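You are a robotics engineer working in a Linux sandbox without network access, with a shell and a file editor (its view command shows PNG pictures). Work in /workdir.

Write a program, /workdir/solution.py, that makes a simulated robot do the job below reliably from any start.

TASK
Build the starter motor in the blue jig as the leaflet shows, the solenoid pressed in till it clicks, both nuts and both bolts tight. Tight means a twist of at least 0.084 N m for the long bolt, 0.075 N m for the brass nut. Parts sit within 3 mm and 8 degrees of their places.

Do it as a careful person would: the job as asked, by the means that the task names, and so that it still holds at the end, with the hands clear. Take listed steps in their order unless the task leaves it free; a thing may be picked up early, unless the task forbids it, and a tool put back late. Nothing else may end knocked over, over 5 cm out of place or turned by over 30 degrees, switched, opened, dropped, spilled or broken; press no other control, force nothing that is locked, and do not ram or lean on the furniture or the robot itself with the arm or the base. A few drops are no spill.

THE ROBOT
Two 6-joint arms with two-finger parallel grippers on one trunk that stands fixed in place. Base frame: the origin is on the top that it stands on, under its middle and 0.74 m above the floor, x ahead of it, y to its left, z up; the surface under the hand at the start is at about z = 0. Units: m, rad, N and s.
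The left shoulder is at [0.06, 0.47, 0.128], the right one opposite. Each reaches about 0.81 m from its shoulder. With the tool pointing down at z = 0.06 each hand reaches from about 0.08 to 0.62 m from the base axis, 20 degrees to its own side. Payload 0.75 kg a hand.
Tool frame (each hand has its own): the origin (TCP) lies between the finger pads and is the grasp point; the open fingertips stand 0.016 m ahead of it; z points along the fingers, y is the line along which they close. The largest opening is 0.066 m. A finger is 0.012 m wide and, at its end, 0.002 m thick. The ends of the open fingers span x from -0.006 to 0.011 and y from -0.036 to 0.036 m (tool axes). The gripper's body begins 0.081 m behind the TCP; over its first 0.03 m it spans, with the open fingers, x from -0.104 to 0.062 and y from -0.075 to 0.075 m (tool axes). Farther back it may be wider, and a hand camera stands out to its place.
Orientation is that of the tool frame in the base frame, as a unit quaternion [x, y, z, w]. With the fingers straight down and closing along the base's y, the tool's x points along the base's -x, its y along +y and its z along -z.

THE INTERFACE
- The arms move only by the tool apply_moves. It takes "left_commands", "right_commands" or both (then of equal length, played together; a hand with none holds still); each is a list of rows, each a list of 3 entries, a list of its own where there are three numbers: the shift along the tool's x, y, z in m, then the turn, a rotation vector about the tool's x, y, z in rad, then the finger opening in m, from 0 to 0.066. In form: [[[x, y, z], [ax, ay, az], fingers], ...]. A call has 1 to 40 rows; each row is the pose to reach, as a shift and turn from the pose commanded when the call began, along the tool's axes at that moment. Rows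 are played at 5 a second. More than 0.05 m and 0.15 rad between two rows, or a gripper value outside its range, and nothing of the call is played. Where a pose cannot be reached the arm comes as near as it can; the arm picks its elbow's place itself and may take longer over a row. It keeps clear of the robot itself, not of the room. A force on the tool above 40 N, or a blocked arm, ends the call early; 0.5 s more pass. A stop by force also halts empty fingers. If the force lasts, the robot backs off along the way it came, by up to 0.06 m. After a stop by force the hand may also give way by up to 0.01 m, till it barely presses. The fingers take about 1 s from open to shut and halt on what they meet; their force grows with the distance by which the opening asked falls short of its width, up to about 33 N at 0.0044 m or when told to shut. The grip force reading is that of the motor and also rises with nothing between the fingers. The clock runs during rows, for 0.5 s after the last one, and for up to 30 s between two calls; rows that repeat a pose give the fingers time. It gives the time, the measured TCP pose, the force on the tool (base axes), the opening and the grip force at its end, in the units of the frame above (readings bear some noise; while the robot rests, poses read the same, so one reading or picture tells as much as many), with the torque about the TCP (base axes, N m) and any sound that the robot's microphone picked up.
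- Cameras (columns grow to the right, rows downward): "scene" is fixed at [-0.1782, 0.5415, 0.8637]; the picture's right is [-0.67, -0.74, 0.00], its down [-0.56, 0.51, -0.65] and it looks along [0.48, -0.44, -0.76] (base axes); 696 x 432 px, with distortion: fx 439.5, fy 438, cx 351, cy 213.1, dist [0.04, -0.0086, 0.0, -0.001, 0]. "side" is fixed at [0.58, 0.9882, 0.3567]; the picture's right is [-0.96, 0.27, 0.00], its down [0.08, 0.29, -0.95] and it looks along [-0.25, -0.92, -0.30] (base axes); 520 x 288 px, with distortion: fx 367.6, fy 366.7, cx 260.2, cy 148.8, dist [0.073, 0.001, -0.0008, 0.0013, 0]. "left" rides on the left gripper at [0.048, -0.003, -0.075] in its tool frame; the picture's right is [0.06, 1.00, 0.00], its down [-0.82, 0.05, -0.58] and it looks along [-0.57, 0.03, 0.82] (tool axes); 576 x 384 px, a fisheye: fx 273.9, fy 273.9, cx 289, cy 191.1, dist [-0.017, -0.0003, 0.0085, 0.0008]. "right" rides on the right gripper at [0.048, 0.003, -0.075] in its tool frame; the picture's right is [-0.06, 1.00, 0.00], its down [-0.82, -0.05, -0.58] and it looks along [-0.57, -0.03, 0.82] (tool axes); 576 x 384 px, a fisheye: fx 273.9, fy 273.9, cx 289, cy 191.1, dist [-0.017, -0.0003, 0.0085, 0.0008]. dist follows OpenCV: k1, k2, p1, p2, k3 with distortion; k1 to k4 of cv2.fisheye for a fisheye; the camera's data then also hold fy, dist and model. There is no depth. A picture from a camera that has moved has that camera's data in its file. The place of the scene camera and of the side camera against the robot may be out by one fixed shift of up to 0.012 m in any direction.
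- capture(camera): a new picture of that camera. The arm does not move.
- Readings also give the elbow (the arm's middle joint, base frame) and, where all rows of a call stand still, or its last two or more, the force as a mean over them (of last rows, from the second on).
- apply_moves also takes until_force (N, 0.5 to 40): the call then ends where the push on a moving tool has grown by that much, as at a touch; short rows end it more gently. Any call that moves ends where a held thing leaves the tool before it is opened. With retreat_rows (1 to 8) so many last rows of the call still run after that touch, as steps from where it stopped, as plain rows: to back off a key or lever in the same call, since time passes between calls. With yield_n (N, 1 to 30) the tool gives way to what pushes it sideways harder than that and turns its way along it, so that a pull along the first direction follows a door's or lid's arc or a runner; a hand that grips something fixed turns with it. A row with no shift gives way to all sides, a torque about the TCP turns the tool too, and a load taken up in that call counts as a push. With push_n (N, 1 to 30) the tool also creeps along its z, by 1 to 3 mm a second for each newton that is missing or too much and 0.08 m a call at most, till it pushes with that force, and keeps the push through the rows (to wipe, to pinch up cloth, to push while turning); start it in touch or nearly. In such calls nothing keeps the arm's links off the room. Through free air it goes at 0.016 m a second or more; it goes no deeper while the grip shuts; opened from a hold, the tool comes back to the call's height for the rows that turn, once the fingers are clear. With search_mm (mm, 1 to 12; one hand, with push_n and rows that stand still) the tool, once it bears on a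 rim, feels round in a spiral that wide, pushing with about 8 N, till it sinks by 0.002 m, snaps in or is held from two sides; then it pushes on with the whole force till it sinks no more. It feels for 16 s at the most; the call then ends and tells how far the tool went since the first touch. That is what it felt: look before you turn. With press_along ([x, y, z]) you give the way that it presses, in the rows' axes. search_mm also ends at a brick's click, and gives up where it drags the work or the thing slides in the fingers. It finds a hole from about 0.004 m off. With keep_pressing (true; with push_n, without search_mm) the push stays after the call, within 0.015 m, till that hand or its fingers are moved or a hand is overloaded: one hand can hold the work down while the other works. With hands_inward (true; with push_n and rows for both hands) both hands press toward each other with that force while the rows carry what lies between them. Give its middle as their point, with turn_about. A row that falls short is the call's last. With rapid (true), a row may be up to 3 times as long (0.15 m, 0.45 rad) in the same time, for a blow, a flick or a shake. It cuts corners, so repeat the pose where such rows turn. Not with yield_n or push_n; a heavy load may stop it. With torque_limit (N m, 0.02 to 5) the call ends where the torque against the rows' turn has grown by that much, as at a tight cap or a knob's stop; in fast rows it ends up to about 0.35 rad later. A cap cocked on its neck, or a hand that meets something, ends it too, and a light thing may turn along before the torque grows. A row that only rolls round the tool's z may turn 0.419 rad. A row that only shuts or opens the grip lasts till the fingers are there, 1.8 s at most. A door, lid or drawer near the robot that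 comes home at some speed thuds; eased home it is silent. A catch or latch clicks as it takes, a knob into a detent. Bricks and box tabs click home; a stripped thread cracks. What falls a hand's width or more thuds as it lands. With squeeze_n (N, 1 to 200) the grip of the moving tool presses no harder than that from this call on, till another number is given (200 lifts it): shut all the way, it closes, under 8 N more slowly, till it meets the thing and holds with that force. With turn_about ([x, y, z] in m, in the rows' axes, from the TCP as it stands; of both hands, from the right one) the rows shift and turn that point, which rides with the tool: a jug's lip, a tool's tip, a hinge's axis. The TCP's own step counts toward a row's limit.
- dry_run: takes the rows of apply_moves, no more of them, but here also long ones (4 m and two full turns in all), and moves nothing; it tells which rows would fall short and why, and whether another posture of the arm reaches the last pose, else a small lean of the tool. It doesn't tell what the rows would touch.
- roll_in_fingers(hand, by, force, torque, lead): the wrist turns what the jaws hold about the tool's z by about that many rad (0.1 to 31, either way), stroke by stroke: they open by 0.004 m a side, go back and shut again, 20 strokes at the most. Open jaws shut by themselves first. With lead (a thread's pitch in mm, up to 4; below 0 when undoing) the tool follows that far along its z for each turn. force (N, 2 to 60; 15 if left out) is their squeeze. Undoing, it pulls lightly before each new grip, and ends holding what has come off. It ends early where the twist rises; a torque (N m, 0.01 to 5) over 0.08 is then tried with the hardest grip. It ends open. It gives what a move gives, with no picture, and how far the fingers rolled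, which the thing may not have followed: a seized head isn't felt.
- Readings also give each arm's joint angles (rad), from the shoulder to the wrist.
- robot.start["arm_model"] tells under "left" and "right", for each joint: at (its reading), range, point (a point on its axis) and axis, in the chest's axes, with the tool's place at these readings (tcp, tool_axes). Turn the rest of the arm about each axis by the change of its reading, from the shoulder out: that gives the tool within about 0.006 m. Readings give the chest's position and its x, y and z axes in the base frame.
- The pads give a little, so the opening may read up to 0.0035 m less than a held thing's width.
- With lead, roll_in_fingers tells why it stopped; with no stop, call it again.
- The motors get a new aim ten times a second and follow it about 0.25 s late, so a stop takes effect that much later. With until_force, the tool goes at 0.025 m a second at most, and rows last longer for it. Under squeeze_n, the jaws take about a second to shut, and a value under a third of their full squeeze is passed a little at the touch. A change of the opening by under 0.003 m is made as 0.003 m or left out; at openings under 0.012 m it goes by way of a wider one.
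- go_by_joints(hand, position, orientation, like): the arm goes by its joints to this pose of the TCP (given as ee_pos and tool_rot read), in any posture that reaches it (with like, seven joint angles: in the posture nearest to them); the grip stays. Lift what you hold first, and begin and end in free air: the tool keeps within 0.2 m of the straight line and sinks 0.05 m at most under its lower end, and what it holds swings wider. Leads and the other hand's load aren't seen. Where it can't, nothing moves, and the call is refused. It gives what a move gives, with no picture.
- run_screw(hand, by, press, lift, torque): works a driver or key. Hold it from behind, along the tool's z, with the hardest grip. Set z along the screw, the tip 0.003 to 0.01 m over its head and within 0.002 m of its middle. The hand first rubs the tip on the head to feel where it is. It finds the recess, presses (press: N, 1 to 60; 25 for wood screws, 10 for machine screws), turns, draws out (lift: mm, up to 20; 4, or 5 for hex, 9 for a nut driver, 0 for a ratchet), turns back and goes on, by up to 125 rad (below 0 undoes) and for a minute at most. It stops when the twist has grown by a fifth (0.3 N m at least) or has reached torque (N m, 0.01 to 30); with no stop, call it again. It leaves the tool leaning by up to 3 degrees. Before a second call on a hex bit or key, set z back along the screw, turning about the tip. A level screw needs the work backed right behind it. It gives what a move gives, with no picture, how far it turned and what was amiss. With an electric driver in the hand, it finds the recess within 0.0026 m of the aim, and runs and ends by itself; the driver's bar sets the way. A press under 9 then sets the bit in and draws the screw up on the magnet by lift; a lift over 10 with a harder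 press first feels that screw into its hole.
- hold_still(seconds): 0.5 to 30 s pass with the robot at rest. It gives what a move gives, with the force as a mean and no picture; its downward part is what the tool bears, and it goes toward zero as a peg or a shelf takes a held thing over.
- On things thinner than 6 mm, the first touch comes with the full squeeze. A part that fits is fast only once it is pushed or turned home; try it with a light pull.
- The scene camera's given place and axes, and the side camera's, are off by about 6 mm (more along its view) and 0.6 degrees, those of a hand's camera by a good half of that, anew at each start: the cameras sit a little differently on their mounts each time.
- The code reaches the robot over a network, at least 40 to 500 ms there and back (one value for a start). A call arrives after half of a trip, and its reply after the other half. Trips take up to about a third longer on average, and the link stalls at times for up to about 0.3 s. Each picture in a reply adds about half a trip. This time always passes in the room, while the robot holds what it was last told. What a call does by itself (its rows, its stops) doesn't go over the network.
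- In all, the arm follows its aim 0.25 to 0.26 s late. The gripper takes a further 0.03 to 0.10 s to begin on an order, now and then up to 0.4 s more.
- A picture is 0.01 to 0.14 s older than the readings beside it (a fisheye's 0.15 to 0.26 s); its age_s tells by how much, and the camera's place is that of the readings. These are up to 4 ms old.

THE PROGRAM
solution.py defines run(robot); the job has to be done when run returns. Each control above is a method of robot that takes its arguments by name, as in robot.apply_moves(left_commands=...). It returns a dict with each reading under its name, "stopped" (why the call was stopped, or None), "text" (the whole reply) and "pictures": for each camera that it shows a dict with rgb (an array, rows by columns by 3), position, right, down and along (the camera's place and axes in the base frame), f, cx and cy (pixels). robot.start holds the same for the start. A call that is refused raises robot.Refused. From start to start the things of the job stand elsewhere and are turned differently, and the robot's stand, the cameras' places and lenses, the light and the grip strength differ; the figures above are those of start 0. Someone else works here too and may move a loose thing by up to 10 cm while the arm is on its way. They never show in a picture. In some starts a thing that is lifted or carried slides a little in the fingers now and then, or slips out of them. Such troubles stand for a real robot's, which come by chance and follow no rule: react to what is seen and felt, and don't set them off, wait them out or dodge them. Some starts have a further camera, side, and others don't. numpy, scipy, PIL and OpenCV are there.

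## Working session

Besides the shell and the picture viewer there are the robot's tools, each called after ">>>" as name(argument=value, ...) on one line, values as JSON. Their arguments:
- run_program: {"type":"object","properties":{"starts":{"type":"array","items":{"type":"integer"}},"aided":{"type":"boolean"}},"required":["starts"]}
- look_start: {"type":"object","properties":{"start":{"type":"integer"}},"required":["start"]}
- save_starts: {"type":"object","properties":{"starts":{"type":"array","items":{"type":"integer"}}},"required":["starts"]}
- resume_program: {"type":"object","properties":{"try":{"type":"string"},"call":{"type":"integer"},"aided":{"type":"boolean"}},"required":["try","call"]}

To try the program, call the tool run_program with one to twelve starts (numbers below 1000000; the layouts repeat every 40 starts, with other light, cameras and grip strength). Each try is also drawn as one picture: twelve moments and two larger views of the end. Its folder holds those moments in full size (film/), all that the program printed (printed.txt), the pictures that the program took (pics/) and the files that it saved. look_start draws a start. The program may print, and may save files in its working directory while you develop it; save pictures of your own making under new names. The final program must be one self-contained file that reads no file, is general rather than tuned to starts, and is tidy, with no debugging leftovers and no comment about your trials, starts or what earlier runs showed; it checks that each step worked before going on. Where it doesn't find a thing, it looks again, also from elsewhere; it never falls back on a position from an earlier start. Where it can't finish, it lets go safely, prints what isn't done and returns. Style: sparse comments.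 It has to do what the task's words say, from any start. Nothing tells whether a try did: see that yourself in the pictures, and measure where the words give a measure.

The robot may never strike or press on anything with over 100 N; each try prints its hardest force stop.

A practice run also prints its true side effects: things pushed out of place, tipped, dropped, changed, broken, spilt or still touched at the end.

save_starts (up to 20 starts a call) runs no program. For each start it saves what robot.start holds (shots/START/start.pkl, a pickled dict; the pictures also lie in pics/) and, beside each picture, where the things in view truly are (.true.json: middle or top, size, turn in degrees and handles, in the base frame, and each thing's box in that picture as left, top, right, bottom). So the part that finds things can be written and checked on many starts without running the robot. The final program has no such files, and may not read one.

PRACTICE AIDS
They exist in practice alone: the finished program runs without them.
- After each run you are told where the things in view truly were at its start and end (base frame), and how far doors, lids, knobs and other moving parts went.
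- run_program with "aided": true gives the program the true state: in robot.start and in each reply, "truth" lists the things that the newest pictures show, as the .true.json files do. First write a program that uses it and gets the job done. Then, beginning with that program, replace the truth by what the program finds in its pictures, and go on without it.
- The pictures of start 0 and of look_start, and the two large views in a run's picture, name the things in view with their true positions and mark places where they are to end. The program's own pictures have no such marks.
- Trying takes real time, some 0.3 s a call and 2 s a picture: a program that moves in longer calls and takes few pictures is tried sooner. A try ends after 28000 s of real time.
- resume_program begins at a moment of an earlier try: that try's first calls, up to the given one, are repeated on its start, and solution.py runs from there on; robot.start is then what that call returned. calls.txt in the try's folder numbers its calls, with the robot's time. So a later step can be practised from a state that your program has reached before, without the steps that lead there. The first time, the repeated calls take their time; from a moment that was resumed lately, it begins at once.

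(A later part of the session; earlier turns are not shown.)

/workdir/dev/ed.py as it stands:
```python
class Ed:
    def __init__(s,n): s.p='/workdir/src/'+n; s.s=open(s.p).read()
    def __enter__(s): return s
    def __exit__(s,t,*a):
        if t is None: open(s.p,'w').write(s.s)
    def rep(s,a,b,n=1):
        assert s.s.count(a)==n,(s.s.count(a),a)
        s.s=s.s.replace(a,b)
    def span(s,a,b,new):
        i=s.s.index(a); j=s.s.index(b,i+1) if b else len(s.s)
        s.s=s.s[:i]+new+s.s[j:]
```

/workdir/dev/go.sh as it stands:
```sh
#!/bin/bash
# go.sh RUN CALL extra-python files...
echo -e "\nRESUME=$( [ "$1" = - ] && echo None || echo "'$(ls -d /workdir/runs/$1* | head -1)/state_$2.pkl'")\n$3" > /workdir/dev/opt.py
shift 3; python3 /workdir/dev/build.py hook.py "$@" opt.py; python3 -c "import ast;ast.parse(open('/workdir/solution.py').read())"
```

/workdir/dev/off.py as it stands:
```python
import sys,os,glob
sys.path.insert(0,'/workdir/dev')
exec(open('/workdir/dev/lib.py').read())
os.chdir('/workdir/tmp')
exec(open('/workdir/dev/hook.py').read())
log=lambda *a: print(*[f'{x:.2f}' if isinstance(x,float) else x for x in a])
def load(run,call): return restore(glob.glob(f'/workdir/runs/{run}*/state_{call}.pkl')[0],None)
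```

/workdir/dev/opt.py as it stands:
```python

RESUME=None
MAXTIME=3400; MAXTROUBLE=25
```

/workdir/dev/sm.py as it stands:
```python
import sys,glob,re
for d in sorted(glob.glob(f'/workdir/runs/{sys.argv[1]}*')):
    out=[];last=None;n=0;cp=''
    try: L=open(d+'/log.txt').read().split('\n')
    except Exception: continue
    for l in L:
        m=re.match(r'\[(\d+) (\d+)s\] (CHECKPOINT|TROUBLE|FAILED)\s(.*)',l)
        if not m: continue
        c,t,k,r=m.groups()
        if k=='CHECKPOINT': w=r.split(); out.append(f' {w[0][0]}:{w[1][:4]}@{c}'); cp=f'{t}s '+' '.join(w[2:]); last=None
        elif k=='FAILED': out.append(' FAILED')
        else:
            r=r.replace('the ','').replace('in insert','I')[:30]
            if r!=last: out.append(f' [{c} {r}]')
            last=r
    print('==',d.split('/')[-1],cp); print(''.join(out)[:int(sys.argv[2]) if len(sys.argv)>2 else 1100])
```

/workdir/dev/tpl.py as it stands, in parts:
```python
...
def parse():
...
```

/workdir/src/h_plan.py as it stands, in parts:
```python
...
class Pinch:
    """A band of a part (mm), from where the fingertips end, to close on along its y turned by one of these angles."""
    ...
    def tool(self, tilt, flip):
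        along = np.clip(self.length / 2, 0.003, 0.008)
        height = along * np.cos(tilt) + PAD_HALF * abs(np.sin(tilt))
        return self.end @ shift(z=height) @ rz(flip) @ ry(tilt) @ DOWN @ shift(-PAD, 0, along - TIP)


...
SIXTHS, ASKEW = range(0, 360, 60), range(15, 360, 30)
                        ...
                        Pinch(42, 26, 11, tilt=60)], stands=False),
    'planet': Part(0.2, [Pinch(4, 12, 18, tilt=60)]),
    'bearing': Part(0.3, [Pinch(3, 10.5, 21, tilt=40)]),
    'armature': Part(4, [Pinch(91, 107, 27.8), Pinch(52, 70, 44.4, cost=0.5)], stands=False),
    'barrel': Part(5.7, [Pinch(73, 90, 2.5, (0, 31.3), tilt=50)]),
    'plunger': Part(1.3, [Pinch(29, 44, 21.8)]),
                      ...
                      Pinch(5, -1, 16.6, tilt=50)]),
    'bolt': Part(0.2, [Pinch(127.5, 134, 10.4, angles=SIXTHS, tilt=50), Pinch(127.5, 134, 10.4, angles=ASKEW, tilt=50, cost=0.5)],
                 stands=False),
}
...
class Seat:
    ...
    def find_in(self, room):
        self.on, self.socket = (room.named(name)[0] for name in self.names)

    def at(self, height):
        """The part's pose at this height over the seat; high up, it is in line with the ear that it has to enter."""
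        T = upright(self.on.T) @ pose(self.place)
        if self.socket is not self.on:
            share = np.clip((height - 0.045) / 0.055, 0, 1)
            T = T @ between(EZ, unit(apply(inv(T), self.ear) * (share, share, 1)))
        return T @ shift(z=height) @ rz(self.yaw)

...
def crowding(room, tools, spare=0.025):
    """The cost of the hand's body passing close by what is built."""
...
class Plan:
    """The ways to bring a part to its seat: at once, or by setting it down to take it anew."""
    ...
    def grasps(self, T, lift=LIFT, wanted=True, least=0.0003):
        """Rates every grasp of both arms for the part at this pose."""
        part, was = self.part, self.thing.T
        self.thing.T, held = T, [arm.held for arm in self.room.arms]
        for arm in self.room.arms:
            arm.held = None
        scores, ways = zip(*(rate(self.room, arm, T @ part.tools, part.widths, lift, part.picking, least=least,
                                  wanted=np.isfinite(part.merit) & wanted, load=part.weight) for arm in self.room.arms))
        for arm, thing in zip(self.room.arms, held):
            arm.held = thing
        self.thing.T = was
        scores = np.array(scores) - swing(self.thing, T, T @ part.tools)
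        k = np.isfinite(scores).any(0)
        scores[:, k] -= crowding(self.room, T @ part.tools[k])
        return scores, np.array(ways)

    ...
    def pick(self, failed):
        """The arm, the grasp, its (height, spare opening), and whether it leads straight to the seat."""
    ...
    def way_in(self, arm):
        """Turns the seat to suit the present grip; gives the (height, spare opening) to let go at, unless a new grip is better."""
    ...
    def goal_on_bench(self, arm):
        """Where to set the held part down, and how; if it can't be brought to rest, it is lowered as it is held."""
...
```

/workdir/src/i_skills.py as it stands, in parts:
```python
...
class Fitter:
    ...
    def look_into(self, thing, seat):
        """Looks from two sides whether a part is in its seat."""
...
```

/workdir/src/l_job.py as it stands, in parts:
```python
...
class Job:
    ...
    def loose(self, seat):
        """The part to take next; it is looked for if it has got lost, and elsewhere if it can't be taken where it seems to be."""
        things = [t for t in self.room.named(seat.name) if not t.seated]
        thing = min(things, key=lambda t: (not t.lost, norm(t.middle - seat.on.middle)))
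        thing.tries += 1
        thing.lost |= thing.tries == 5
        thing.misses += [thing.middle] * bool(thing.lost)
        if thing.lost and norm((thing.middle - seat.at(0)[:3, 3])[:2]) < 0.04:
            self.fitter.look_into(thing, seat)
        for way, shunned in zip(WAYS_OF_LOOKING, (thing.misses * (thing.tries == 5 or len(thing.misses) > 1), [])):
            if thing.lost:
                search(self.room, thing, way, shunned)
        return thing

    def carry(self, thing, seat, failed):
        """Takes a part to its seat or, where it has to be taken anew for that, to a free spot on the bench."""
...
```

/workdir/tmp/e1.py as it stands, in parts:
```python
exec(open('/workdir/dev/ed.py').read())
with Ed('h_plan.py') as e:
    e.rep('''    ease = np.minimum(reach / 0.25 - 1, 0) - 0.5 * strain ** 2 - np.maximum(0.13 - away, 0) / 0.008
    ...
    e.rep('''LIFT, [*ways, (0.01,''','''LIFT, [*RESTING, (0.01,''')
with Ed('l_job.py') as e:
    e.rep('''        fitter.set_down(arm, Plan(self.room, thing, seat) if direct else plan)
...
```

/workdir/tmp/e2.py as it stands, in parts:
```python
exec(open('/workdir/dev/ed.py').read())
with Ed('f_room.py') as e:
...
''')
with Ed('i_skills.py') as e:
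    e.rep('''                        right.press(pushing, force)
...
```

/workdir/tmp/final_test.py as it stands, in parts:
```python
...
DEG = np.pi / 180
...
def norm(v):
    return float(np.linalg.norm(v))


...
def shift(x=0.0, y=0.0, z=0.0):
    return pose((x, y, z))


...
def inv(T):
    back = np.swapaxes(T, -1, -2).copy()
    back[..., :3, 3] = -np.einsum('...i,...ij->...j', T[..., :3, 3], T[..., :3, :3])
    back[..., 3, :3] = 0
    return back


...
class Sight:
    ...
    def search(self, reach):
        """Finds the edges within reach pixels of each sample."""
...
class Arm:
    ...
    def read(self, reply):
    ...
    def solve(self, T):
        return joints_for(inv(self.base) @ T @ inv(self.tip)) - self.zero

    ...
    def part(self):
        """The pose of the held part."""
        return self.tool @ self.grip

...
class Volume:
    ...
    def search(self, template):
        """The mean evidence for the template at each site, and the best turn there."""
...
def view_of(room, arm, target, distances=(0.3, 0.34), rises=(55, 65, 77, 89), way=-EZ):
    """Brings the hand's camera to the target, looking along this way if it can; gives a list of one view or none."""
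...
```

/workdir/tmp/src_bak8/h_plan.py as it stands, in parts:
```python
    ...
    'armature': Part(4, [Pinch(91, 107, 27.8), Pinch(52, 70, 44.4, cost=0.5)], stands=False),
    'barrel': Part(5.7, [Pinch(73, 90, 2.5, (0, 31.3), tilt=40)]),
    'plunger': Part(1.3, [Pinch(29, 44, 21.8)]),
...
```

```bash
cd /workdir; cp -r src tmp/src_bak13; python3 - <<'EOF'
exec(open('/workdir/dev/ed.py').read())
with Ed('h_plan.py') as e:
    e.rep("Pinch(73, 90, 2.5, (0, 31.3), tilt=50)","Pinch(73, 90, 2.5, (0, 31.3), tilt=40)")
    e.rep("""[Pinch(127.5, 134, 10.4, angles=SIXTHS, tilt=50), Pinch(127.5, 134, 10.4, angles=ASKEW, tilt=50, cost=0.5)],
                 stands=False),""","""[Pinch(127.5, 134, 10.4, angles=SIXTHS), Pinch(127.5, 134, 10.4, angles=ASKEW, cost=0.5)], stands=False),""")
    e.rep("[Pinch(4, 12, 18, tilt=60)]","[Pinch(4, 12, 18)]")
with Ed('i_skills.py') as e:
    e.rep("""        for arm in self.room.arms:
            view_of(self.room, arm, target, (0.2, 0.25)""","""        for arm in sorted(self.room.arms, key=lambda arm: norm(arm.tool[:3, 3] - target)):
            view_of(self.room, arm, target, (0.2, 0.25)""")
with Ed('l_job.py') as e:
    e.rep("""                search(self.room, thing, way, shunned)
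        return thing""","""                search(self.room, thing, way, shunned)
        if thing.lost:
            self.fitter.look_into(thing, seat)
        return thing""")
EOF
grep -n "log('FAILED\|checkpoint" runs/069_start1012/log.txt | head -3; grep -n "place bolt\|place barrel\|place planet" runs/069_start10{12,44,42,63}/log.txt | cut -c1-150
cat > tmp/t6.py <<'EOF'
import sys; args=sys.argv[1:]; sys.argv=['x']
exec(open('/workdir/dev/off.py').read())
np.set_printoptions(precision=2,suppress=True)
import time
for a in args:
    run,call=a.split(':')
    job=load(run,call); room=job.room; t=time.process_time()
    seat=job.todo[0][1]; seat.find_in(room); th=job.loose(seat)
    try:
        plan=Plan(room,th,seat); arm,k,way,direct=plan.pick([])
    except Trouble as e: print(run,e); continue
    T=th.T@plan.part.tools[k]
    print(run,th.name,th.middle,'seat',seat.at(0)[:3,3],arm.name,direct,'tilt',np.arccos(-T[2,2])/DEG,'crowd',crowding(room,T[None]),arm.solve(T),time.process_time()-t)
    arm.held,arm.grip,arm.width,arm.load=th,inv(plan.part.tools[k]),plan.part.widths[k],plan.part.weight; arm.q=arm.solve(shift(z=0.03)@T)
    print('   way_in',plan.way_in(arm), arm.solve(seat.at(0)@inv(arm.grip)))
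    if not direct:
        goal,_=plan.goal_on_bench(arm); arm.held=None; th.T=goal; arm.q=np.array([-0.2 * arm.side, -0.45, 1.9, 0, 1.3, 0])
        plan=Plan(room,th,seat); arm,k,way,direct=plan.pick([]); T=th.T@plan.part.tools[k]
        print('   then',th.middle,arm.name,direct,'tilt',np.arccos(-T[2,2])/DEG)
EOF
(python3 tmp/t6.py 069_start1042:449 069_start1063:498 066_start1002:461 066_start1004:488 069_start1012:493 > tmp/a.txt 2>&1 &  python3 tmp/t6.py 069_start1012:1140 069_start1044:1682 069_start1042:1156 069_start1063:1248 > tmp/b.txt 2>&1; wait); cat tmp/a.txt tmp/b.txt
```

```text
runs/069_start1012/log.txt:157:[257 450s] CHECKPOINT place planet rss 364 257 real 660 wait 394 cpu 89
runs/069_start1012/log.txt:180:[289 493s] CHECKPOINT place planet rss 364 289 real 708 wait 435 cpu 93
runs/069_start1012/log.txt:203:[325 538s] CHECKPOINT place planet rss 364 325 real 754 wait 472 cpu 98
runs/069_start1012/log.txt:304:[493 802s] CHECKPOINT place barrel rss 364 493 real 1082 wait 738 cpu 141
runs/069_start1012/log.txt:751:[1140 1850s] CHECKPOINT place bolt rss 364 1140 real 2641 wait 2203 cpu 227
runs/069_start1012/log.txt:815:[1659 2566s] FAILED place bolt the bolt couldn't be put in its place: the bolt isn't where it was
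runs/069_start1012/log.txt:817:[1659 2566s] CHECKPOINT place bolt rss 364 1659 real 3100 wait 2639 cpu 250
runs/069_start1044/log.txt:156:[270 415s] CHECKPOINT place planet rss 359 270 real 670 wait 374 cpu 96
runs/069_start1044/log.txt:179:[307 459s] CHECKPOINT place planet rss 359 307 real 713 wait 410 cpu 101
runs/069_start1044/log.txt:204:[347 512s] CHECKPOINT place planet rss 359 347 real 772 wait 459 cpu 107
runs/069_start1044/log.txt:253:[945 1417s] FAILED place planet the planet couldn't be put in its place: no grasp was found for the planet
runs/069_start1044/log.txt:304:[1018 1511s] CHECKPOINT place barrel rss 367 1018 real 1843 wait 1316 cpu 274
runs/069_start1044/log.txt:787:[1682 2461s] CHECKPOINT place bolt rss 367 1682 real 2938 wait 2324 cpu 360
runs/069_start1042/log.txt:156:[262 435s] CHECKPOINT place planet rss 362 262 real 690 wait 381 cpu 101
runs/069_start1042/log.txt:187:[302 480s] CHECKPOINT place planet rss 362 302 real 743 wait 420 cpu 107
runs/069_start1042/log.txt:220:[350 542s] CHECKPOINT place planet rss 362 350 real 818 wait 488 cpu 113
runs/069_start1042/log.txt:291:[449 674s] CHECKPOINT place barrel rss 362 449 real 1008 wait 645 cpu 130
runs/069_start1042/log.txt:321:[654 955s] FAILED place barrel the barrel couldn't be put in its place: it wasn't found
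runs/069_start1042/log.txt:735:[1214 1856s] CHECKPOINT place bolt rss 372 1214 real 2570 wait 2067 cpu 260
runs/069_start1042/log.txt:853:[1331 2021s] CHECKPOINT place bolt rss 372 1331 real 2789 wait 2273 cpu 272
runs/069_start1063/log.txt:173:[282 431s] CHECKPOINT place planet rss 362 282 real 718 wait 414 cpu 101
runs/069_start1063/log.txt:205:[325 477s] CHECKPOINT place planet rss 362 325 real 773 wait 461 cpu 107
runs/069_start1063/log.txt:253:[396 579s] CHECKPOINT place planet rss 362 396 real 895 wait 554 cpu 124
runs/069_start1063/log.txt:325:[498 717s] CHECKPOINT place barrel rss 362 498 real 1083 wait 723 cpu 139
runs/069_start1063/log.txt:817:[1164 1792s] CHECKPOINT place bolt rss 370 1164 real 2523 wait 2013 cpu 280
runs/069_start1063/log.txt:904:[1248 1894s] CHECKPOINT place bolt rss 370 1248 real 2670 wait 2151 cpu 288
plan right [np.int64(17), np.int64(16)] False -0.69 -0.60 [ 0. 20.]
069_start1042 barrel [ 0.26 -0.42  0.04] seat [0.34 0.07 0.11] right False tilt 29.99999998689926 crowd [0.] [ 0.57 -0.09  2.27 -0.44  1.31 -0.72] 3.8401077580000003
insert -inf [0. 0.]
   way_in None [0.94 0.99 0.2  0.54 2.08 1.46]
rest -2.78 [ 170.03   59.9    -0.01   -0.     -0.   -120.  ] -0.14 2
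plan left [np.int64(2), np.int64(15)] True -1.14 -0.40 [ 0. 20.]
   then [0.17 0.06 0.04] left True tilt 19.999999999999993
plan right [np.int64(12), np.int64(8)] True -3.44 -0.80 [ 0. 20.]
069_start1063 barrel [ 0.48 -0.26  0.04] seat [0.32 0.07 0.11] right True tilt 39.999999957018474 crowd [0.] [ 0.59  0.13  2.07 -0.91  0.55 -1.77] 3.7790179550000005
insert -1.90 [0. 6.]
   way_in (np.float64(0.0), np.float64(0.006)) [ 1.15  0.38  1.29 -0.34  0.84 -2.62]
plan right [np.int64(17), np.int64(16)] False -0.68 -0.60 [ 0. 20.]
066_start1002 barrel [ 0.25 -0.43  0.04] seat [0.33 0.06 0.11] right False tilt 29.999999906154063 crowd [0.] [ 0.56 -0.08  2.26 -0.43  1.33 -0.69] 3.80186954
insert -inf [0. 0.]
   way_in None [0.94 0.99 0.19 0.54 2.08 1.47]
rest -2.87 [ 160.03   49.9    -0.01   -0.     -0.   -120.  ] -0.14 2
plan left [np.int64(2), np.int64(15)] True -1.23 -0.40 [ 0. 20.]
   then [0.16 0.05 0.04] left True tilt 19.999999999999993
plan right [np.int64(9), np.int64(13)] False -0.00 -0.00 [ 0. 20.]
066_start1004 barrel [ 0.14 -0.27  0.04] seat [0.34 0.07 0.11] right False tilt 0.0 crowd [0.] [ 1.26 -0.49  2.52  0.04  1.13  2.07] 3.955287922
insert -inf [0. 0.]
   way_in None [ 1.14  0.95  0.2   0.04  2.   -2.81]
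rest -2.70 [180.07   0.07  -0.01   0.     0.     0.  ] -0.00 2
plan left [np.int64(8), np.int64(6)] True -1.20 -0.40 [ 0. 20.]
   then [0.18 0.   0.04] left True tilt 19.999999999999993
plan right [np.int64(21), np.int64(13)] False -0.08 -0.00 [ 0. 20.]
069_start1012 barrel [ 0.37 -0.39  0.04] seat [0.32 0.06 0.11] right False tilt 0.0 crowd [0.] [ 0.32  0.12  1.9   0.01  1.16 -2.24] 4.2759421889999985
insert -inf [0. 0.]
   way_in None [1.05 0.95 0.19 0.02 2.04 0.23]
rest -2.87 [160.07   9.93  -0.01  -0.    -0.   -90.  ] -0.16 2
plan left [np.int64(3), np.int64(15)] True -1.21 -0.40 [ 0. 20.]
   then [0.16 0.01 0.04] left True tilt 19.999999999999993
plan right [np.int64(12), np.int64(2)] True -1.21 -1.20 [ 0. 20.]
069_start1012 bolt [ 0.45 -0.12  0.07] seat [0.36 0.06 0.11] right True tilt 60.68450968955783 crowd [0.] [ 0.37  0.57  1.35  1.12  1.38 -1.91] 1.22035391
insert -0.01 [0. 6.]
   way_in (np.float64(0.0), np.float64(0.006)) [ 0.93  0.33  1.38  0.72  0.56 -0.86]
plan right [np.int64(16), np.int64(2)] True -1.21 -1.20 [ 0. 20.]
069_start1044 bolt [ 0.49 -0.11  0.07] seat [0.37 0.07 0.11] right True tilt 59.397945808111295 crowd [0.] [ 0.36  0.66  1.17  1.11  1.41 -1.84] 1.1022253830000004
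insert -0.00 [0. 6.]
   way_in (np.float64(0.0), np.float64(0.006)) [ 0.93  0.31  1.4   0.74  0.53 -0.86]
plan right [np.int64(9), np.int64(1)] True -1.27 -0.80 [ 0. 20.]
069_start1042 cover [ 0.25 -0.28  0.02] seat [0.34 0.07 0.2 ] right True tilt 39.99999998045794 crowd [0.] [ 1.3  -0.17  2.65 -1.13  0.75  2.14] 1.2145858269999996
insert -0.07 [0. 6.]
   way_in (np.float64(0.0), np.float64(0.006)) [ 1.22  0.43  1.07 -0.35  1.01  0.54]
plan right [np.int64(12), np.int64(3)] True -1.00 -1.00 [ 0. 20.]
069_start1063 bolt [ 0.49 -0.1   0.07] seat [0.28 0.07 0.11] right True tilt 49.15361864188868 crowd [0.] [ 0.56  0.34  1.61  0.84  0.62 -1.15] 1.2156806280000003
insert -0.00 [0. 6.]
   way_in (np.float64(0.0), np.float64(0.006)) [ 1.12  0.24  1.42  0.28  0.66 -0.36]
```

```bash
cd /workdir; python3 dev/final.py tmp/final_try.py; dev/go.sh - 0 'MAXTIME=3400; MAXTROUBLE=25' x8.py; python3 -c "import ast;ast.parse(open('/workdir/solution.py').read())"; wc -l solution.py tmp/final_try.py; free -m
```

```text
unused method Job snug
undefined []
long lines []
2922 lines
  3120 solution.py
  2921 tmp/final_try.py
  6041 total
               total        used        free      shared  buff/cache   available
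Mem:            3984         480        3246          13         552        3503
Swap:              0           0           0
```

>>> run_program(starts=[1052,1084,1082,1103,1013,1016,1017,1018,1019], aided=true)

```text
start 1052: the program ran to its end; ended at 3179 s after 1903 calls; force stops 0; side effects: none; picture: runs/070_start1052/film.png
truly, at the start (base frame, m): nose casting middle [0.226, 0.09, 0.035], turned 89.0 degrees; pinion clutch middle [0.225, 0.448, 0.038], turned -129.0 degrees; ring gear middle [0.035, 0.179, 0.013], turned 49.0 degrees; planet carrier middle [0.308, 0.34, 0.038], turned 17.0 degrees; planet gear middle [0.304, 0.441, 0.006], turned -141.0 degrees; planet gear middle [0.608, 0.341, 0.006], turned 166.0 degrees; planet gear middle [0.182, 0.207, 0.006], turned 31.0 degrees; bearing plate middle [0.454, 0.111, 0.005], turned 38.0 degrees; armature middle [0.403, 0.223, 0.06], turned -108.0 degrees; magnet barrel middle [0.382, -0.383, 0.045], turned -121.0 degrees; solenoid plunger middle [0.434, 0.033, 0.022], turned -44.0 degrees; brush plate middle [0.217, -0.088, 0.009], turned 162.0 degrees; brush cover middle [0.138, -0.226, 0.02], turned -122.0 degrees; new solenoid middle [0.412, -0.231, 0.026], turned -2.0 degrees; long bolt middle [0.46, -0.112, 0.071], turned -82.0 degrees; long bolt middle [0.468, -0.155, 0.071], turned -82.0 degrees
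truly, at the end (base frame, m): nose casting middle [0.323, 0.056, 0.079], turned -90.0 degrees; pinion clutch middle [0.325, 0.07, 0.058], turned -146.0 degrees; ring gear middle [0.325, 0.07, 0.111], turned 66.0 degrees; planet carrier middle [0.325, 0.07, 0.08], turned 14.0 degrees; planet gear middle [0.34, 0.066, 0.113], turned 151.0 degrees; planet gear middle [0.322, 0.085, 0.113], turned 158.0 degrees; planet gear middle [0.314, 0.06, 0.113], turned -1.0 degrees; armature middle [0.325, 0.07, 0.167], turned -125.0 degrees; magnet barrel middle [0.325, 0.07, 0.155], turned 163.0 degrees; solenoid plunger middle [0.325, 0.007, 0.106], turned -48.0 degrees; brush plate middle [0.325, 0.05, 0.198], turned -89.0 degrees; brush cover middle [0.325, 0.07, 0.219], turned -91.0 degrees; new solenoid middle [0.325, 0.007, 0.153], turned -91.0 degrees; long bolt middle [0.367, 0.07, 0.167], turned -146.0 degrees; long bolt middle [0.283, 0.071, 0.167], turned -96.0 degrees; brass nut middle [0.309, 0.005, 0.188], turned 109.0 degrees
built 3173

start 1084: the program ran to its end; ended at 3050 s after 1631 calls; force stops 0; side effects: none; picture: runs/070_start1084/film.png
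truly, at the start (base frame, m): nose casting middle [0.315, 0.303, 0.035], turned -87.0 degrees; pinion clutch middle [0.465, 0.075, 0.038], turned -90.0 degrees; ring gear middle [0.462, 0.547, 0.013], turned 89.0 degrees; planet carrier middle [0.673, 0.354, 0.038], turned -105.0 degrees; planet gear middle [0.408, 0.415, 0.006], turned -162.0 degrees; planet gear middle [0.212, 0.226, 0.006], turned 40.0 degrees; planet gear middle [0.26, 0.186, 0.006], turned 24.0 degrees; bearing plate middle [0.331, 0.558, 0.005], turned 31.0 degrees; armature middle [0.299, 0.438, 0.06], turned -108.0 degrees; magnet barrel middle [0.132, -0.271, 0.045], turned 86.0 degrees; solenoid plunger middle [0.311, -0.229, 0.022], turned -59.0 degrees; brush plate middle [0.208, 0.124, 0.012], turned -29.0 degrees; brush cover middle [0.269, -0.363, 0.02], turned -56.0 degrees; new solenoid middle [0.515, -0.307, 0.026], turned -108.0 degrees; long bolt middle [0.488, -0.107, 0.071], turned -103.0 degrees; long bolt middle [0.479, -0.15, 0.071], turned -103.0 degrees
truly, at the end (base frame, m): nose casting middle [0.323, 0.056, 0.079], turned -90.0 degrees; pinion clutch middle [0.324, 0.071, 0.058], turned -100.0 degrees; ring gear middle [0.324, 0.071, 0.111], turned 82.0 degrees; planet gear middle [0.336, 0.062, 0.113], turned 112.0 degrees; planet gear middle [0.31, 0.065, 0.113], turned 10.0 degrees; planet gear middle [0.326, 0.086, 0.113], turned 36.0 degrees; armature middle [0.324, 0.071, 0.167], turned -105.0 degrees; magnet barrel middle [0.324, 0.071, 0.155], turned 122.0 degrees; solenoid plunger middle [0.325, 0.007, 0.106], turned -77.0 degrees; brush plate middle [0.324, 0.05, 0.198], turned -89.0 degrees; brush cover middle [0.324, 0.071, 0.219], turned -90.0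 degrees; new solenoid middle [0.325, 0.007, 0.153], turned -89.0 degrees; long bolt middle [0.367, 0.07, 0.167], turned -170.0 degrees; long bolt middle [0.283, 0.071, 0.167], turned -127.0 degrees; brass nut middle [0.341, 0.005, 0.19], turned 61.0 degrees; brass nut middle [0.309, 0.004, 0.188], turned -87.0 degrees
built 3044

start 1082: the program ran to its end; ended at 2798 s after 1476 calls; force stops 0; side effects: none; picture: runs/070_start1082/film.png
truly, at the start (base frame, m): nose casting middle [0.285, 0.271, 0.035], turned -91.0 degrees; pinion clutch middle [0.446, 0.078, 0.038], turned -14.0 degrees; ring gear middle [0.27, 0.513, 0.013], turned 80.0 degrees; planet carrier middle [0.462, 0.151, 0.038], turned 35.0 degrees; planet gear middle [0.124, 0.228, 0.006], turned 164.0 degrees; planet gear middle [0.106, 0.188, 0.006], turned 7.0 degrees; planet gear middle [0.22, 0.136, 0.006], turned 133.0 degrees; bearing plate middle [0.159, 0.0, 0.005], turned 165.0 degrees; armature middle [0.388, 0.303, 0.06], turned 32.0 degrees; magnet barrel middle [0.256, -0.425, 0.045], turned 76.0 degrees; solenoid plunger middle [0.117, -0.254, 0.022], turned 27.0 degrees; brush plate middle [0.187, -0.075, 0.009], turned 13.0 degrees; brush cover middle [0.248, -0.279, 0.02], turned -132.0 degrees; new solenoid middle [0.589, -0.235, 0.026], turned -16.0 degrees; long bolt middle [0.465, -0.04, 0.071], turned -98.0 degrees; long bolt middle [0.46, -0.084, 0.071], turned -98.0 degrees
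truly, at the end (base frame, m): nose casting middle [0.323, 0.056, 0.079], turned -90.0 degrees; pinion clutch middle [0.324, 0.07, 0.058], turned -15.0 degrees; ring gear middle [0.324, 0.071, 0.111], turned 78.0 degrees; planet carrier middle [0.324, 0.07, 0.08], turned 36.0 degrees; planet gear middle [0.315, 0.083, 0.113], turned -39.0 degrees; planet gear middle [0.339, 0.072, 0.113], turned 25.0 degrees; planet gear middle [0.318, 0.056, 0.113], turned 121.0 degrees; bearing plate middle [0.324, 0.071, 0.125], turned -149.0 degrees; armature middle [0.325, 0.071, 0.167], turned 32.0 degrees; magnet barrel middle [0.324, 0.071, 0.155], turned 46.0 degrees; brush plate middle [0.324, 0.05, 0.198], turned -90.0 degrees; brush cover middle [0.324, 0.071, 0.219], turned -91.0 degrees; new solenoid middle [0.325, 0.007, 0.153], turned -91.0 degrees; long bolt middle [0.367, 0.07, 0.167], turned -147.0 degrees; long bolt middle [0.283, 0.071, 0.167], turned -148.0 degrees; brass nut middle [0.34, 0.004, 0.19], turned 27.0 degrees
built 2792

start 1103: the program ran to its end; ended at 2457 s after 1617 calls; force stops 0; side effects: none; picture: runs/070_start1103/film.png
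truly, at the start (base frame, m): nose casting middle [0.356, 0.33, 0.035], turned -76.0 degrees; pinion clutch middle [0.204, 0.294, 0.038], turned 121.0 degrees; ring gear middle [0.235, 0.508, 0.013], turned 88.0 degrees; planet carrier middle [0.231, 0.422, 0.015], turned -10.0 degrees; planet gear middle [0.09, 0.119, 0.006], turned -78.0 degrees; planet gear middle [0.543, 0.483, 0.006], turned -164.0 degrees; planet gear middle [0.422, 0.536, 0.006], turned -70.0 degrees; bearing plate middle [0.194, 0.117, 0.005], turned -24.0 degrees; armature middle [0.493, 0.176, 0.06], turned -55.0 degrees; magnet barrel middle [0.476, -0.262, 0.045], turned -19.0 degrees; solenoid plunger middle [0.377, -0.389, 0.022], turned 91.0 degrees; brush plate middle [0.161, -0.297, 0.009], turned -125.0 degrees; brush cover middle [0.363, -0.278, 0.02], turned -163.0 degrees; new solenoid middle [0.176, -0.039, 0.026], turned -170.0 degrees; long bolt middle [0.485, -0.053, 0.071], turned -84.0 degrees; long bolt middle [0.491, -0.097, 0.071], turned -84.0 degrees
truly, at the end (base frame, m): nose casting middle [0.323, 0.056, 0.079], turned -91.0 degrees; pinion clutch middle [0.325, 0.07, 0.058], turned 123.0 degrees; ring gear middle [0.325, 0.07, 0.111], turned 88.0 degrees; planet carrier middle [0.325, 0.07, 0.08], turned -127.0 degrees; planet gear middle [0.327, 0.085, 0.113], turned -112.0 degrees; planet gear middle [0.311, 0.064, 0.113], turned -173.0 degrees; planet gear middle [0.337, 0.061, 0.113], turned -76.0 degrees; bearing plate middle [0.326, 0.07, 0.125], turned -24.0 degrees; armature middle [0.326, 0.07, 0.167], turned -50.0 degrees; magnet barrel middle [0.326, 0.07, 0.155], turned 66.0 degrees; solenoid plunger middle [0.324, 0.006, 0.106], turned 90.0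 degrees; brush plate middle [0.325, 0.049, 0.198], turned -91.0 degrees; brush cover middle [0.326, 0.07, 0.219], turned -91.0 degrees; new solenoid middle [0.324, 0.006, 0.153], turned -90.0 degrees; long bolt middle [0.367, 0.07, 0.167], turned -73.0 degrees; long bolt middle [0.283, 0.071, 0.167], turned -51.0 degrees
built 2453

start 1013: the program ran to its end; ended at 2626 s after 1641 calls; force stops 0; side effects: st yoke on the floor; picture: runs/070_start1013/film.png
truly, at the start (base frame, m): nose casting middle [0.368, 0.228, 0.035], turned -88.0 degrees; pinion clutch middle [0.246, 0.17, 0.038], turned 78.0 degrees; ring gear middle [0.606, 0.31, 0.013], turned 86.0 degrees; planet carrier middle [0.204, 0.345, 0.038], turned 55.0 degrees; planet gear middle [0.293, 0.408, 0.006], turned 102.0 degrees; planet gear middle [0.07, 0.134, 0.006], turned 24.0 degrees; planet gear middle [0.188, 0.02, 0.006], turned -88.0 degrees; bearing plate middle [0.424, 0.038, 0.005], turned 158.0 degrees; armature middle [0.241, 0.093, 0.06], turned 61.0 degrees; magnet barrel middle [0.557, -0.444, 0.045], turned 37.0 degrees; solenoid plunger middle [0.244, -0.1, 0.022], turned -148.0 degrees; brush plate middle [0.239, -0.305, 0.009], turned -176.0 degrees; brush cover middle [0.218, -0.481, 0.02], turned -48.0 degrees; new solenoid middle [0.438, -0.366, 0.026], turned -107.0 degrees; long bolt middle [0.447, -0.152, 0.071], turned -87.0 degrees; long bolt middle [0.45, -0.196, 0.071], turned -87.0 degrees
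truly, at the end (base frame, m): nose casting middle [0.323, -0.045, 0.079], turned -90.0 degrees; ring gear middle [0.326, -0.03, 0.11], turned 66.0 degrees; planet carrier middle [0.325, -0.03, 0.08], turned 119.0 degrees; planet gear middle [0.338, -0.038, 0.113], turned 36.0 degrees; planet gear middle [0.312, -0.038, 0.113], turned 166.0 degrees; bearing plate middle [0.325, -0.03, 0.125], turned 164.0 degrees; armature middle [0.329, -0.034, 0.167], turned 59.0 degrees; magnet barrel middle [0.623, -0.848, -0.707], turned -122.0 degrees; solenoid plunger middle [0.325, -0.095, 0.106], turned -97.0 degrees; brush plate middle [0.329, -0.058, 0.205], turned -91.0 degrees; brush cover middle [0.218, -0.481, 0.02], turned -48.0 degrees; new solenoid middle [0.325, -0.095, 0.153], turned -91.0 degrees; long bolt middle [0.469, -0.174, 0.071], turned -95.0 degrees; long bolt middle [0.464, -0.216, 0.071], turned -96.0 degrees; brass nut middle [0.21, -0.164, 0.005], turned -117.0 degrees; brass nut middle [0.259, -0.203, 0.005], turned 109.0 degrees
FAILED place barrel at 674 the barrel couldn't be put in its place: it wasn't found
FAILED place brushes at 1629 the brushes couldn't be put in its place: no place was found to set the brushes down
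stopped no place was found to set the brushes down 2600 11

start 1016: the program ran to its end; ended at 2511 s after 1581 calls; force stops 0; side effects: none; picture: runs/070_start1016/film.png
truly, at the start (base frame, m): nose casting middle [0.144, 0.301, 0.035], turned -2.0 degrees; pinion clutch middle [0.356, 0.145, 0.038], turned -147.0 degrees; ring gear middle [0.407, 0.445, 0.013], turned -94.0 degrees; planet carrier middle [0.508, 0.413, 0.038], turned -3.0 degrees; planet gear middle [0.292, 0.117, 0.006], turned 173.0 degrees; planet gear middle [0.242, 0.033, 0.006], turned -93.0 degrees; planet gear middle [0.173, 0.155, 0.006], turned -69.0 degrees; bearing plate middle [0.217, -0.125, 0.005], turned -8.0 degrees; armature middle [0.422, 0.365, 0.06], turned -25.0 degrees; magnet barrel middle [0.488, -0.344, 0.045], turned 107.0 degrees; solenoid plunger middle [0.275, -0.457, 0.022], turned -23.0 degrees; brush plate middle [0.44, -0.069, 0.012], turned 162.0 degrees; brush cover middle [0.087, -0.321, 0.02], turned 51.0 degrees; new solenoid middle [0.344, -0.336, 0.026], turned -168.0 degrees; long bolt middle [0.475, -0.174, 0.071], turned -104.0 degrees; long bolt middle [0.466, -0.217, 0.071], turned -104.0 degrees
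truly, at the end (base frame, m): nose casting middle [0.323, -0.044, 0.079], turned -90.0 degrees; pinion clutch middle [0.325, -0.029, 0.058], turned -163.0 degrees; ring gear middle [0.325, -0.029, 0.111], turned -45.0 degrees; planet carrier middle [0.325, -0.029, 0.08], turned 32.0 degrees; planet gear middle [0.318, -0.042, 0.113], turned 136.0 degrees; planet gear middle [0.317, -0.016, 0.113], turned 30.0 degrees; planet gear middle [0.341, -0.029, 0.113], turned -133.0 degrees; bearing plate middle [0.326, -0.029, 0.125], turned -9.0 degrees; armature middle [0.326, -0.029, 0.167], turned -43.0 degrees; magnet barrel middle [0.325, -0.028, 0.155], turned 117.0 degrees; solenoid plunger middle [0.325, -0.094, 0.106], turned -20.0 degrees; brush plate middle [0.325, -0.05, 0.198], turned -91.0 degrees; brush cover middle [0.325, -0.029, 0.219], turned -90.0 degrees; new solenoid middle [0.325, -0.093, 0.153], turned -90.0 degrees; long bolt middle [0.367, -0.03, 0.167], turned -168.0 degrees; long bolt middle [0.283, -0.029, 0.167], turned -111.0 degrees
built 2499

start 1017: the program ran to its end; ended at 2539 s after 1347 calls; force stops 1, the hardest at 40 N; side effects: none; picture: runs/070_start1017/film.png
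truly, at the start (base frame, m): nose casting middle [0.309, 0.134, 0.035], turned -94.0 degrees; pinion clutch middle [0.241, 0.399, 0.038], turned 129.0 degrees; ring gear middle [0.087, 0.304, 0.013], turned -137.0 degrees; planet carrier middle [0.358, -0.087, 0.038], turned 11.0 degrees; planet gear middle [0.159, 0.092, 0.006], turned 26.0 degrees; planet gear middle [0.149, 0.217, 0.006], turned 101.0 degrees; planet gear middle [0.217, 0.12, 0.006], turned 2.0 degrees; bearing plate middle [0.387, -0.001, 0.005], turned -168.0 degrees; armature middle [0.522, 0.244, 0.06], turned -141.0 degrees; magnet barrel middle [0.203, -0.525, 0.045], turned -175.0 degrees; solenoid plunger middle [0.394, -0.507, 0.022], turned -59.0 degrees; brush plate middle [0.287, -0.369, 0.009], turned 89.0 degrees; brush cover middle [0.617, -0.374, 0.02], turned -172.0 degrees; new solenoid middle [0.422, -0.419, 0.026], turned 90.0 degrees; long bolt middle [0.415, -0.279, 0.071], turned -68.0 degrees; long bolt middle [0.433, -0.319, 0.071], turned -68.0 degrees
truly, at the end (base frame, m): nose casting middle [0.273, -0.095, 0.079], turned -91.0 degrees; pinion clutch middle [0.276, -0.079, 0.058], turned 122.0 degrees; ring gear middle [0.276, -0.08, 0.111], turned 132.0 degrees; planet carrier middle [0.276, -0.079, 0.08], turned 10.0 degrees; planet gear middle [0.264, -0.089, 0.113], turned 26.0 degrees; planet gear middle [0.273, -0.064, 0.113], turned 105.0 degrees; planet gear middle [0.29, -0.084, 0.113], turned 4.0 degrees; bearing plate middle [0.276, -0.079, 0.125], turned -167.0 degrees; armature middle [0.275, -0.079, 0.167], turned -150.0 degrees; magnet barrel middle [0.276, -0.079, 0.155], turned 144.0 degrees; solenoid plunger middle [0.275, -0.144, 0.106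], turned -56.0 degrees; brush plate middle [0.275, -0.1, 0.198], turned -91.0 degrees; brush cover middle [0.276, -0.08, 0.219], turned -91.0 degrees; new solenoid middle [0.275, -0.144, 0.153], turned -92.0 degrees; long bolt middle [0.317, -0.08, 0.167], turned -76.0 degrees; long bolt middle [0.233, -0.08, 0.167], turned -106.0 degrees
built 2532

start 1018: the program ran to its end; ended at 2031 s after 1409 calls; force stops 0; side effects: none; picture: runs/070_start1018/film.png
truly, at the start (base frame, m): nose casting middle [0.342, 0.127, 0.035], turned 105.0 degrees; pinion clutch middle [0.437, -0.049, 0.038], turned 68.0 degrees; ring gear middle [0.332, 0.282, 0.013], turned 40.0 degrees; planet carrier middle [0.636, 0.316, 0.038], turned -169.0 degrees; planet gear middle [0.236, -0.054, 0.006], turned 128.0 degrees; planet gear middle [0.548, 0.222, 0.006], turned 29.0 degrees; planet gear middle [0.407, 0.272, 0.006], turned -22.0 degrees; bearing plate middle [0.123, 0.262, 0.005], turned 171.0 degrees; armature middle [0.286, 0.406, 0.06], turned 177.0 degrees; magnet barrel middle [0.441, -0.49, 0.045], turned 71.0 degrees; solenoid plunger middle [0.241, -0.277, 0.022], turned -112.0 degrees; brush plate middle [0.252, -0.488, 0.009], turned 164.0 degrees; brush cover middle [0.451, -0.347, 0.02], turned -1.0 degrees; new solenoid middle [0.605, -0.333, 0.026], turned -64.0 degrees; long bolt middle [0.467, -0.149, 0.071], turned -94.0 degrees; long bolt middle [0.465, -0.193, 0.071], turned -94.0 degrees
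truly, at the end (base frame, m): nose casting middle [0.323, -0.045, 0.079], turned -90.0 degrees; pinion clutch middle [0.325, -0.03, 0.058], turned 71.0 degrees; ring gear middle [0.325, -0.03, 0.111], turned 72.0 degrees; armature middle [0.325, -0.03, 0.167], turned 170.0 degrees; magnet barrel middle [0.325, -0.029, 0.155], turned 72.0 degrees; brush plate middle [0.325, -0.051, 0.198], turned -90.0 degrees; brush cover middle [0.325, -0.03, 0.219], turned -90.0 degrees; new solenoid middle [0.325, -0.094, 0.153], turned -92.0 degrees; long bolt middle [0.367, -0.03, 0.167], turned -85.0 degrees; long bolt middle [0.283, -0.03, 0.167], turned -102.0 degrees; brass nut middle [0.309, -0.096, 0.188], turned -95.0 degrees; brass nut middle [0.341, -0.097, 0.19], turned 136.0 degrees; square block middle [0.365, -0.225, 0.012], turned -90.0 degrees; shaft block middle [0.48, 0.24, 0.021], turned -90.0 degrees; bolt block middle [0.467, -0.171, 0.021], turned -93.0 degrees
built 2019

start 1019: the program ran to its end; ended at 2845 s after 1745 calls; force stops 0; side effects: none; picture: runs/070_start1019/film.png
truly, at the start (base frame, m): nose casting middle [0.358, 0.29, 0.035], turned -90.0 degrees; pinion clutch middle [0.62, 0.464, 0.038], turned -153.0 degrees; ring gear middle [0.255, 0.462, 0.013], turned -172.0 degrees; planet carrier middle [0.398, 0.094, 0.038], turned 65.0 degrees; planet gear middle [0.143, 0.348, 0.006], turned 94.0 degrees; planet gear middle [0.552, 0.449, 0.006], turned -2.0 degrees; planet gear middle [0.373, 0.467, 0.006], turned 17.0 degrees; bearing plate middle [0.484, 0.157, 0.005], turned -119.0 degrees; armature middle [0.562, 0.335, 0.06], turned -164.0 degrees; magnet barrel middle [0.469, -0.394, 0.045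], turned 119.0 degrees; solenoid plunger middle [0.161, -0.342, 0.022], turned 57.0 degrees; brush plate middle [0.285, -0.047, 0.011], turned 142.0 degrees; brush cover middle [0.343, -0.265, 0.02], turned -95.0 degrees; new solenoid middle [0.561, -0.248, 0.026], turned 102.0 degrees; long bolt middle [0.454, -0.061, 0.071], turned -87.0 degrees; long bolt middle [0.457, -0.105, 0.071], turned -87.0 degrees
truly, at the end (base frame, m): nose casting middle [0.323, 0.056, 0.079], turned -90.0 degrees; pinion clutch middle [0.324, 0.071, 0.058], turned -138.0 degrees; ring gear middle [0.324, 0.071, 0.111], turned 174.0 degrees; planet carrier middle [0.324, 0.071, 0.08], turned -173.0 degrees; planet gear middle [0.336, 0.08, 0.113], turned 52.0 degrees; planet gear middle [0.326, 0.056, 0.113], turned 12.0 degrees; planet gear middle [0.31, 0.077, 0.113], turned -35.0 degrees; bearing plate middle [0.325, 0.071, 0.125], turned -53.0 degrees; armature middle [0.325, 0.07, 0.167], turned -162.0 degrees; magnet barrel middle [0.324, 0.071, 0.155], turned 142.0 degrees; brush plate middle [0.325, 0.049, 0.198], turned -89.0 degrees; brush cover middle [0.324, 0.071, 0.219], turned -90.0 degrees; new solenoid middle [0.325, 0.006, 0.153], turned -89.0 degrees; long bolt middle [0.367, 0.071, 0.167], turned -149.0 degrees; long bolt middle [0.283, 0.07, 0.167], turned 176.0 degrees; brass nut middle [0.309, 0.004, 0.188], turned -60.0 degrees
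built 2841
```

```bash
cd /workdir; python3 dev/sm.py 070 2>&1 | cut -c1-220 | head -120
```

```text
== 070_start1013 1364s rss 369 806 real 1367 wait 1024 cpu 168
 p:nose@94 p:pini@134 p:ring@187 p:carr@216 p:plan@271 p:plan@309 p:plan@345 p:bear@412 p:arma@465 p:barr@501 [512 barrel slipped out of fingers] FAILED p:plun@674 p:sole@704 c:sole@773 p:brus@806 [988 brushes slipped ou
== 070_start1016 2499s real 3240 wait 2847 cpu 229
 p:nose@95 p:pini@141 p:ring@185 p:carr@226 p:plan@283 p:plan@327 p:plan@364 [369 planet isn't where it was] p:bear@437 p:arma@472 p:barr@517 p:plun@575 p:sole@614 c:sole@700 p:brus@732 p:nut@804 t:nut@850 p:nut@927 t:nu
== 070_start1017 2532s real 3171 wait 2821 cpu 194
 p:nose@95 p:pini@133 p:ring@207 p:carr@243 p:plan@311 p:plan@374 p:plan@408 p:bear@446 p:arma@482 p:barr@528 p:plun@580 p:sole@614 c:sole@661 p:brus@697 p:nut@744 t:nut@778 p:nut@839 t:nut@885 p:cove@941 p:bolt@1003 p:b
== 070_start1018 2019s real 2879 wait 2502 cpu 219
 p:nose@94 p:pini@127 p:ring@182 p:carr@233 p:plan@294 p:plan@324 p:plan@364 p:bear@397 p:arma@430 p:barr@468 p:plun@530 p:sole@566 c:sole@616 p:brus@653 p:nut@697 t:nut@731 p:nut@799 t:nut@834 p:cove@893 [902 cover isn'
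== 070_start1019 2841s real 3730 wait 3259 cpu 289
 p:nose@95 p:pini@137 p:ring@206 p:carr@239 [244 carrier isn't where it was] p:plan@328 p:plan@378 p:plan@412 p:bear@448 p:arma@484 p:barr@516 p:plun@609 p:sole@648 [676 solenoid isn't where it was] c:sole@830 p:brus@888
== 070_start1052 3173s real 4301 wait 3821 cpu 304
 p:nose@96 p:pini@137 p:ring@185 p:carr@223 p:plan@281 p:plan@310 p:plan@350 p:bear@388 p:arma@420 p:barr@456 p:plun@531 p:sole@566 c:sole@628 p:brus@661 [691 no free way for left arm] [778 brushes slipped out of fingers
== 070_start1082 2792s real 3506 wait 3115 cpu 221
 p:nose@94 p:pini@135 p:ring@179 p:carr@208 p:plan@262 p:plan@296 p:plan@328 p:bear@367 p:arma@403 p:barr@437 p:plun@518 p:sole@552 c:sole@605 p:brus@668 p:nut@723 [729 nut can't be reached that way] t:nut@766 [842 finge
== 070_start1084 3044s real 4482 wait 4033 cpu 270
 p:nose@95 p:pini@130 p:ring@168 p:carr@205 p:plan@254 p:plan@300 p:plan@330 p:bear@373 p:arma@409 p:barr@446 p:plun@538 p:sole@571 c:sole@645 p:brus@670 p:nut@711 [714 nut is turned otherwise than i] t:nut@749 [769 fing
== 070_start1103 2453s real 3424 wait 2984 cpu 256
 p:nose@94 [111 I nose slipped out of fingers] [111 nose slipped out of fingers] p:pini@175 p:ring@215 p:carr@247 p:plan@298 p:plan@336 p:plan@407 p:bear@444 p:arma@477 [489 armature slipped out of finger] p:barr@537 p:p
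```

```bash
cd /workdir; grep -n "CHECKPOINT" runs/070_start1013/log.txt | cut -c1-100; awk '/CHECKPOINT place barrel/{f=1} f{print; n++} n>45{exit}' runs/070_start1013/log.txt | cut -c1-220
```

```text
37:[94 176s] CHECKPOINT place nose rss 358 94 real 291 wait 111 cpu 48
63:[134 272s] CHECKPOINT place pinion rss 358 134 real 349 wait 165 cpu 51
103:[187 361s] CHECKPOINT place ring rss 358 187 real 430 wait 227 cpu 65
127:[216 405s] CHECKPOINT place carrier rss 358 216 real 468 wait 260 cpu 69
163:[271 492s] CHECKPOINT place planet rss 358 271 real 555 wait 318 cpu 80
186:[309 559s] CHECKPOINT place planet rss 358 309 real 609 wait 364 cpu 86
209:[345 612s] CHECKPOINT place planet rss 358 345 real 654 wait 404 cpu 91
251:[412 734s] CHECKPOINT place bearing rss 358 412 real 765 wait 483 cpu 117
282:[465 812s] CHECKPOINT place armature rss 358 465 real 834 wait 545 cpu 123
307:[501 869s] CHECKPOINT place barrel rss 358 501 real 888 wait 588 cpu 129
325:[674 1157s] CHECKPOINT place plunger rss 369 674 real 1092 wait 767 cpu 152
349:[704 1206s] CHECKPOINT place solenoid rss 369 704 real 1134 wait 801 cpu 159
400:[773 1305s] CHECKPOINT click solenoid rss 369 773 real 1262 wait 921 cpu 166
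412:[806 1364s] CHECKPOINT place brushes rss 369 806 real 1367 wait 1024 cpu 168
[501 869s] CHECKPOINT place barrel rss 358 501 real 888 wait 588 cpu 129
[501 869s] plan right [np.int64(5), np.int64(16)] True -1.23 -0.60 [ 0. 20.]
[504 879s] locate barrel [ 0.6  0.2 -0.2] [ 0.7  0.5 -3.5] tool [ 0.4 -0.  -1.  -0.2 -0.1 -0.2] 0.54
[507 882s] locate barrel [-0.   0.1  0.5] [-1.2 -0.2  0.1] tool [-0.4  0.   0.5  0.1  0.1  0. ] 0.47
[508 885s] at grasp [-0.3 -0.6 -0.2  0.2 -0.1  0.1] [1.5 0.5 1.8]
[509 887s] gap 4.40 2.50 33.30 [-0.7 -0.2  0.6 -0.  -0.1  0.2]
[511 888s] held barrel [ 0.4  2.1  0.4  2.9 -1.3 -0. ] 0.59 0.59 0.00 
[511 888s] insert -inf [0. 0.]
[511 888s] insert -inf [0. 0.]
[511 888s] rest -2.73 [ 330.1 -389.9   -0.     0.     0.     0. ] -0.00 1
[511 888s] route True 37 tilt 0.00 [-0.1  0.3  1.6  0.6  1.1  1.6] [-0.1 -0.4  2.4  0.5  1.1  1.5] 0.20
[512 895s]   reply apply_moves stopped in row 7 (right hand): the held thing left the tool; the commanded pose is now the measured one 
[512 895s] TROUBLE the barrel slipped out of the fingers
[513 896s]   reply apply_moves None heard: thud, thud
[674 1157s]   study l[-0.  -1.1 -0.4] 0.67 r[0. 0. 0.] 0.00 motor [-0.2  0. ]
[674 1157s] inspect barrel [ 1.5  1.4 -1.   0.2 -1.  -1.6] 0.15 0.30
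[674 1157s] FAILED place barrel the barrel couldn't be put in its place: it wasn't found
[674 1157s] TRUTH [('nose casting', [0.323, -0.045, 0.079], -90.0, 0), ('magnet barrel', [0.623, -0.848, -0.707], -122.0, 90)]
[674 1157s] CHECKPOINT place plunger rss 369 674 real 1092 wait 767 cpu 152
[674 1157s] plan right [np.int64(23), np.int64(7)] True -0.36 -0.20 [ 0. 20.]
[677 1168s] locate plunger [ 0.9 -2.   0. ] [-0.1 -0.1  0.9] tool [ 0.3  0.4  0.  -0.1  0.1  0. ] 0.55
[679 1170s] locate plunger [ 0.2 -0.1 -0. ] [-0.2 -0.3  0.1] tool [ 0.1  0.1 -0.1 -0.   0.   0. ] 0.57
[680 1173s] at grasp [ 0.8 -0.2 -0.5  0.3  0.2  0.2] [0.6 1.2 2.9]
[683 1178s] gap 20.70 21.80 30.50 [ 1.1 -1.2  2.   0.2  0.2  0. ]
[685 1180s] held plunger [-0.5  0.   0.6  0.1  0.2 -0. ] 0.73 0.73 0.00 
[685 1180s] insert -0.29 [3. 6.]
[686 1183s] route True 22 tilt 0.00 [ 1.2  0.3  1.8 -0.2  1.1  1.6] [ 1.   0.2  1.5 -0.1  1.3  0.3] 0.27
[690 1188s] held plunger [-0.1  0.1 -2.3  0.  -0.   0.1] 0.81 0.81 0.00 
[690 1188s]   study r[-1.   0.2  0.3] 0.63 l[ 0.8 -1.  -0.7] 0.60 motor [-0.2  0.2]
[690 1188s] over plunger [-0.1  0.  -2.5 -0.   0.1  0.1] 0.81 0.62 [('est-true', array([0.4, 1.2, 2.1]), 0, 0.2)]
[690 1188s]   gate [ 0.  -0.   9.3] [ 0.   0.2 -0.1]
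[695 1194s] held plunger [ 0.1 -0.1 -0.  -0.1 -0.   0.3] 0.78 0.78 0.00 
[695 1194s]   study r[ 0.3 -0.4  0.1] 0.65 l[0.2 0.2 0. ] 0.60 motor [0.2 0. ]
[695 1194s] over plunger [ 0.2 -0.2 -0.3 -0.1  0.1  0.3] 0.77 0.58 [('est-true', array([0. , 1.2, 1.6]), 0, 0.4)]
[695 1194s]   gate [-1.  -1.8 -0.2] [-0.3 -0.2 -0. ]
[697 1198s]   lower 21.59 [-0.1 -0.4  1. ] [-0.1  0.3  1.5] 20.70
[698 1200s]   lower 11.31 [0.1 0.4 0.5] [0.5 0.1 1.6] 20.70
[699 1202s]   lower 0.00 [0.2 0.3 0.9] [ 1.3 -0.7  0.2] 20.70
[699 1202s] down [0.4 0.  3.9 0.  0.2 0. ]
[704 1206s]   study l[0.2 0.5 0.5] 0.60 r[-0.7 -0.1 -0.4] 0.67 motor [ 0.3 -0. ]
[704 1206s] inspect plunger [-0.1 -0.   0.1 -0.3  0.3 -0.2] 0.59 0.56
[704 1206s] TRUTH [('nose casting', [0.323, -0.045, 0.079], -90.0, 0), ('solenoid plunger', [0.325, -0.095, 0.106], -96.0, 0)]
[704 1206s] CHECKPOINT place solenoid rss 369 704 real 1134 wait 801 cpu 159
[709 1217s] turn solenoid [-26  78  41 -24 -24  11 -27 -25  33   5  11 -25  51  53 -17 -21 -16 -32 -20 -25   4  40 -14 -12]
[709 1217s] examine solenoid 2 [ -0.1 -15.9  -4.9 -18.6   0.9  -3.8] 0.58 90.05
[709 1217s] plan right [np.int64(13), np.int64(21)] True -1.72 -0.90 [ 0. 20.]
```

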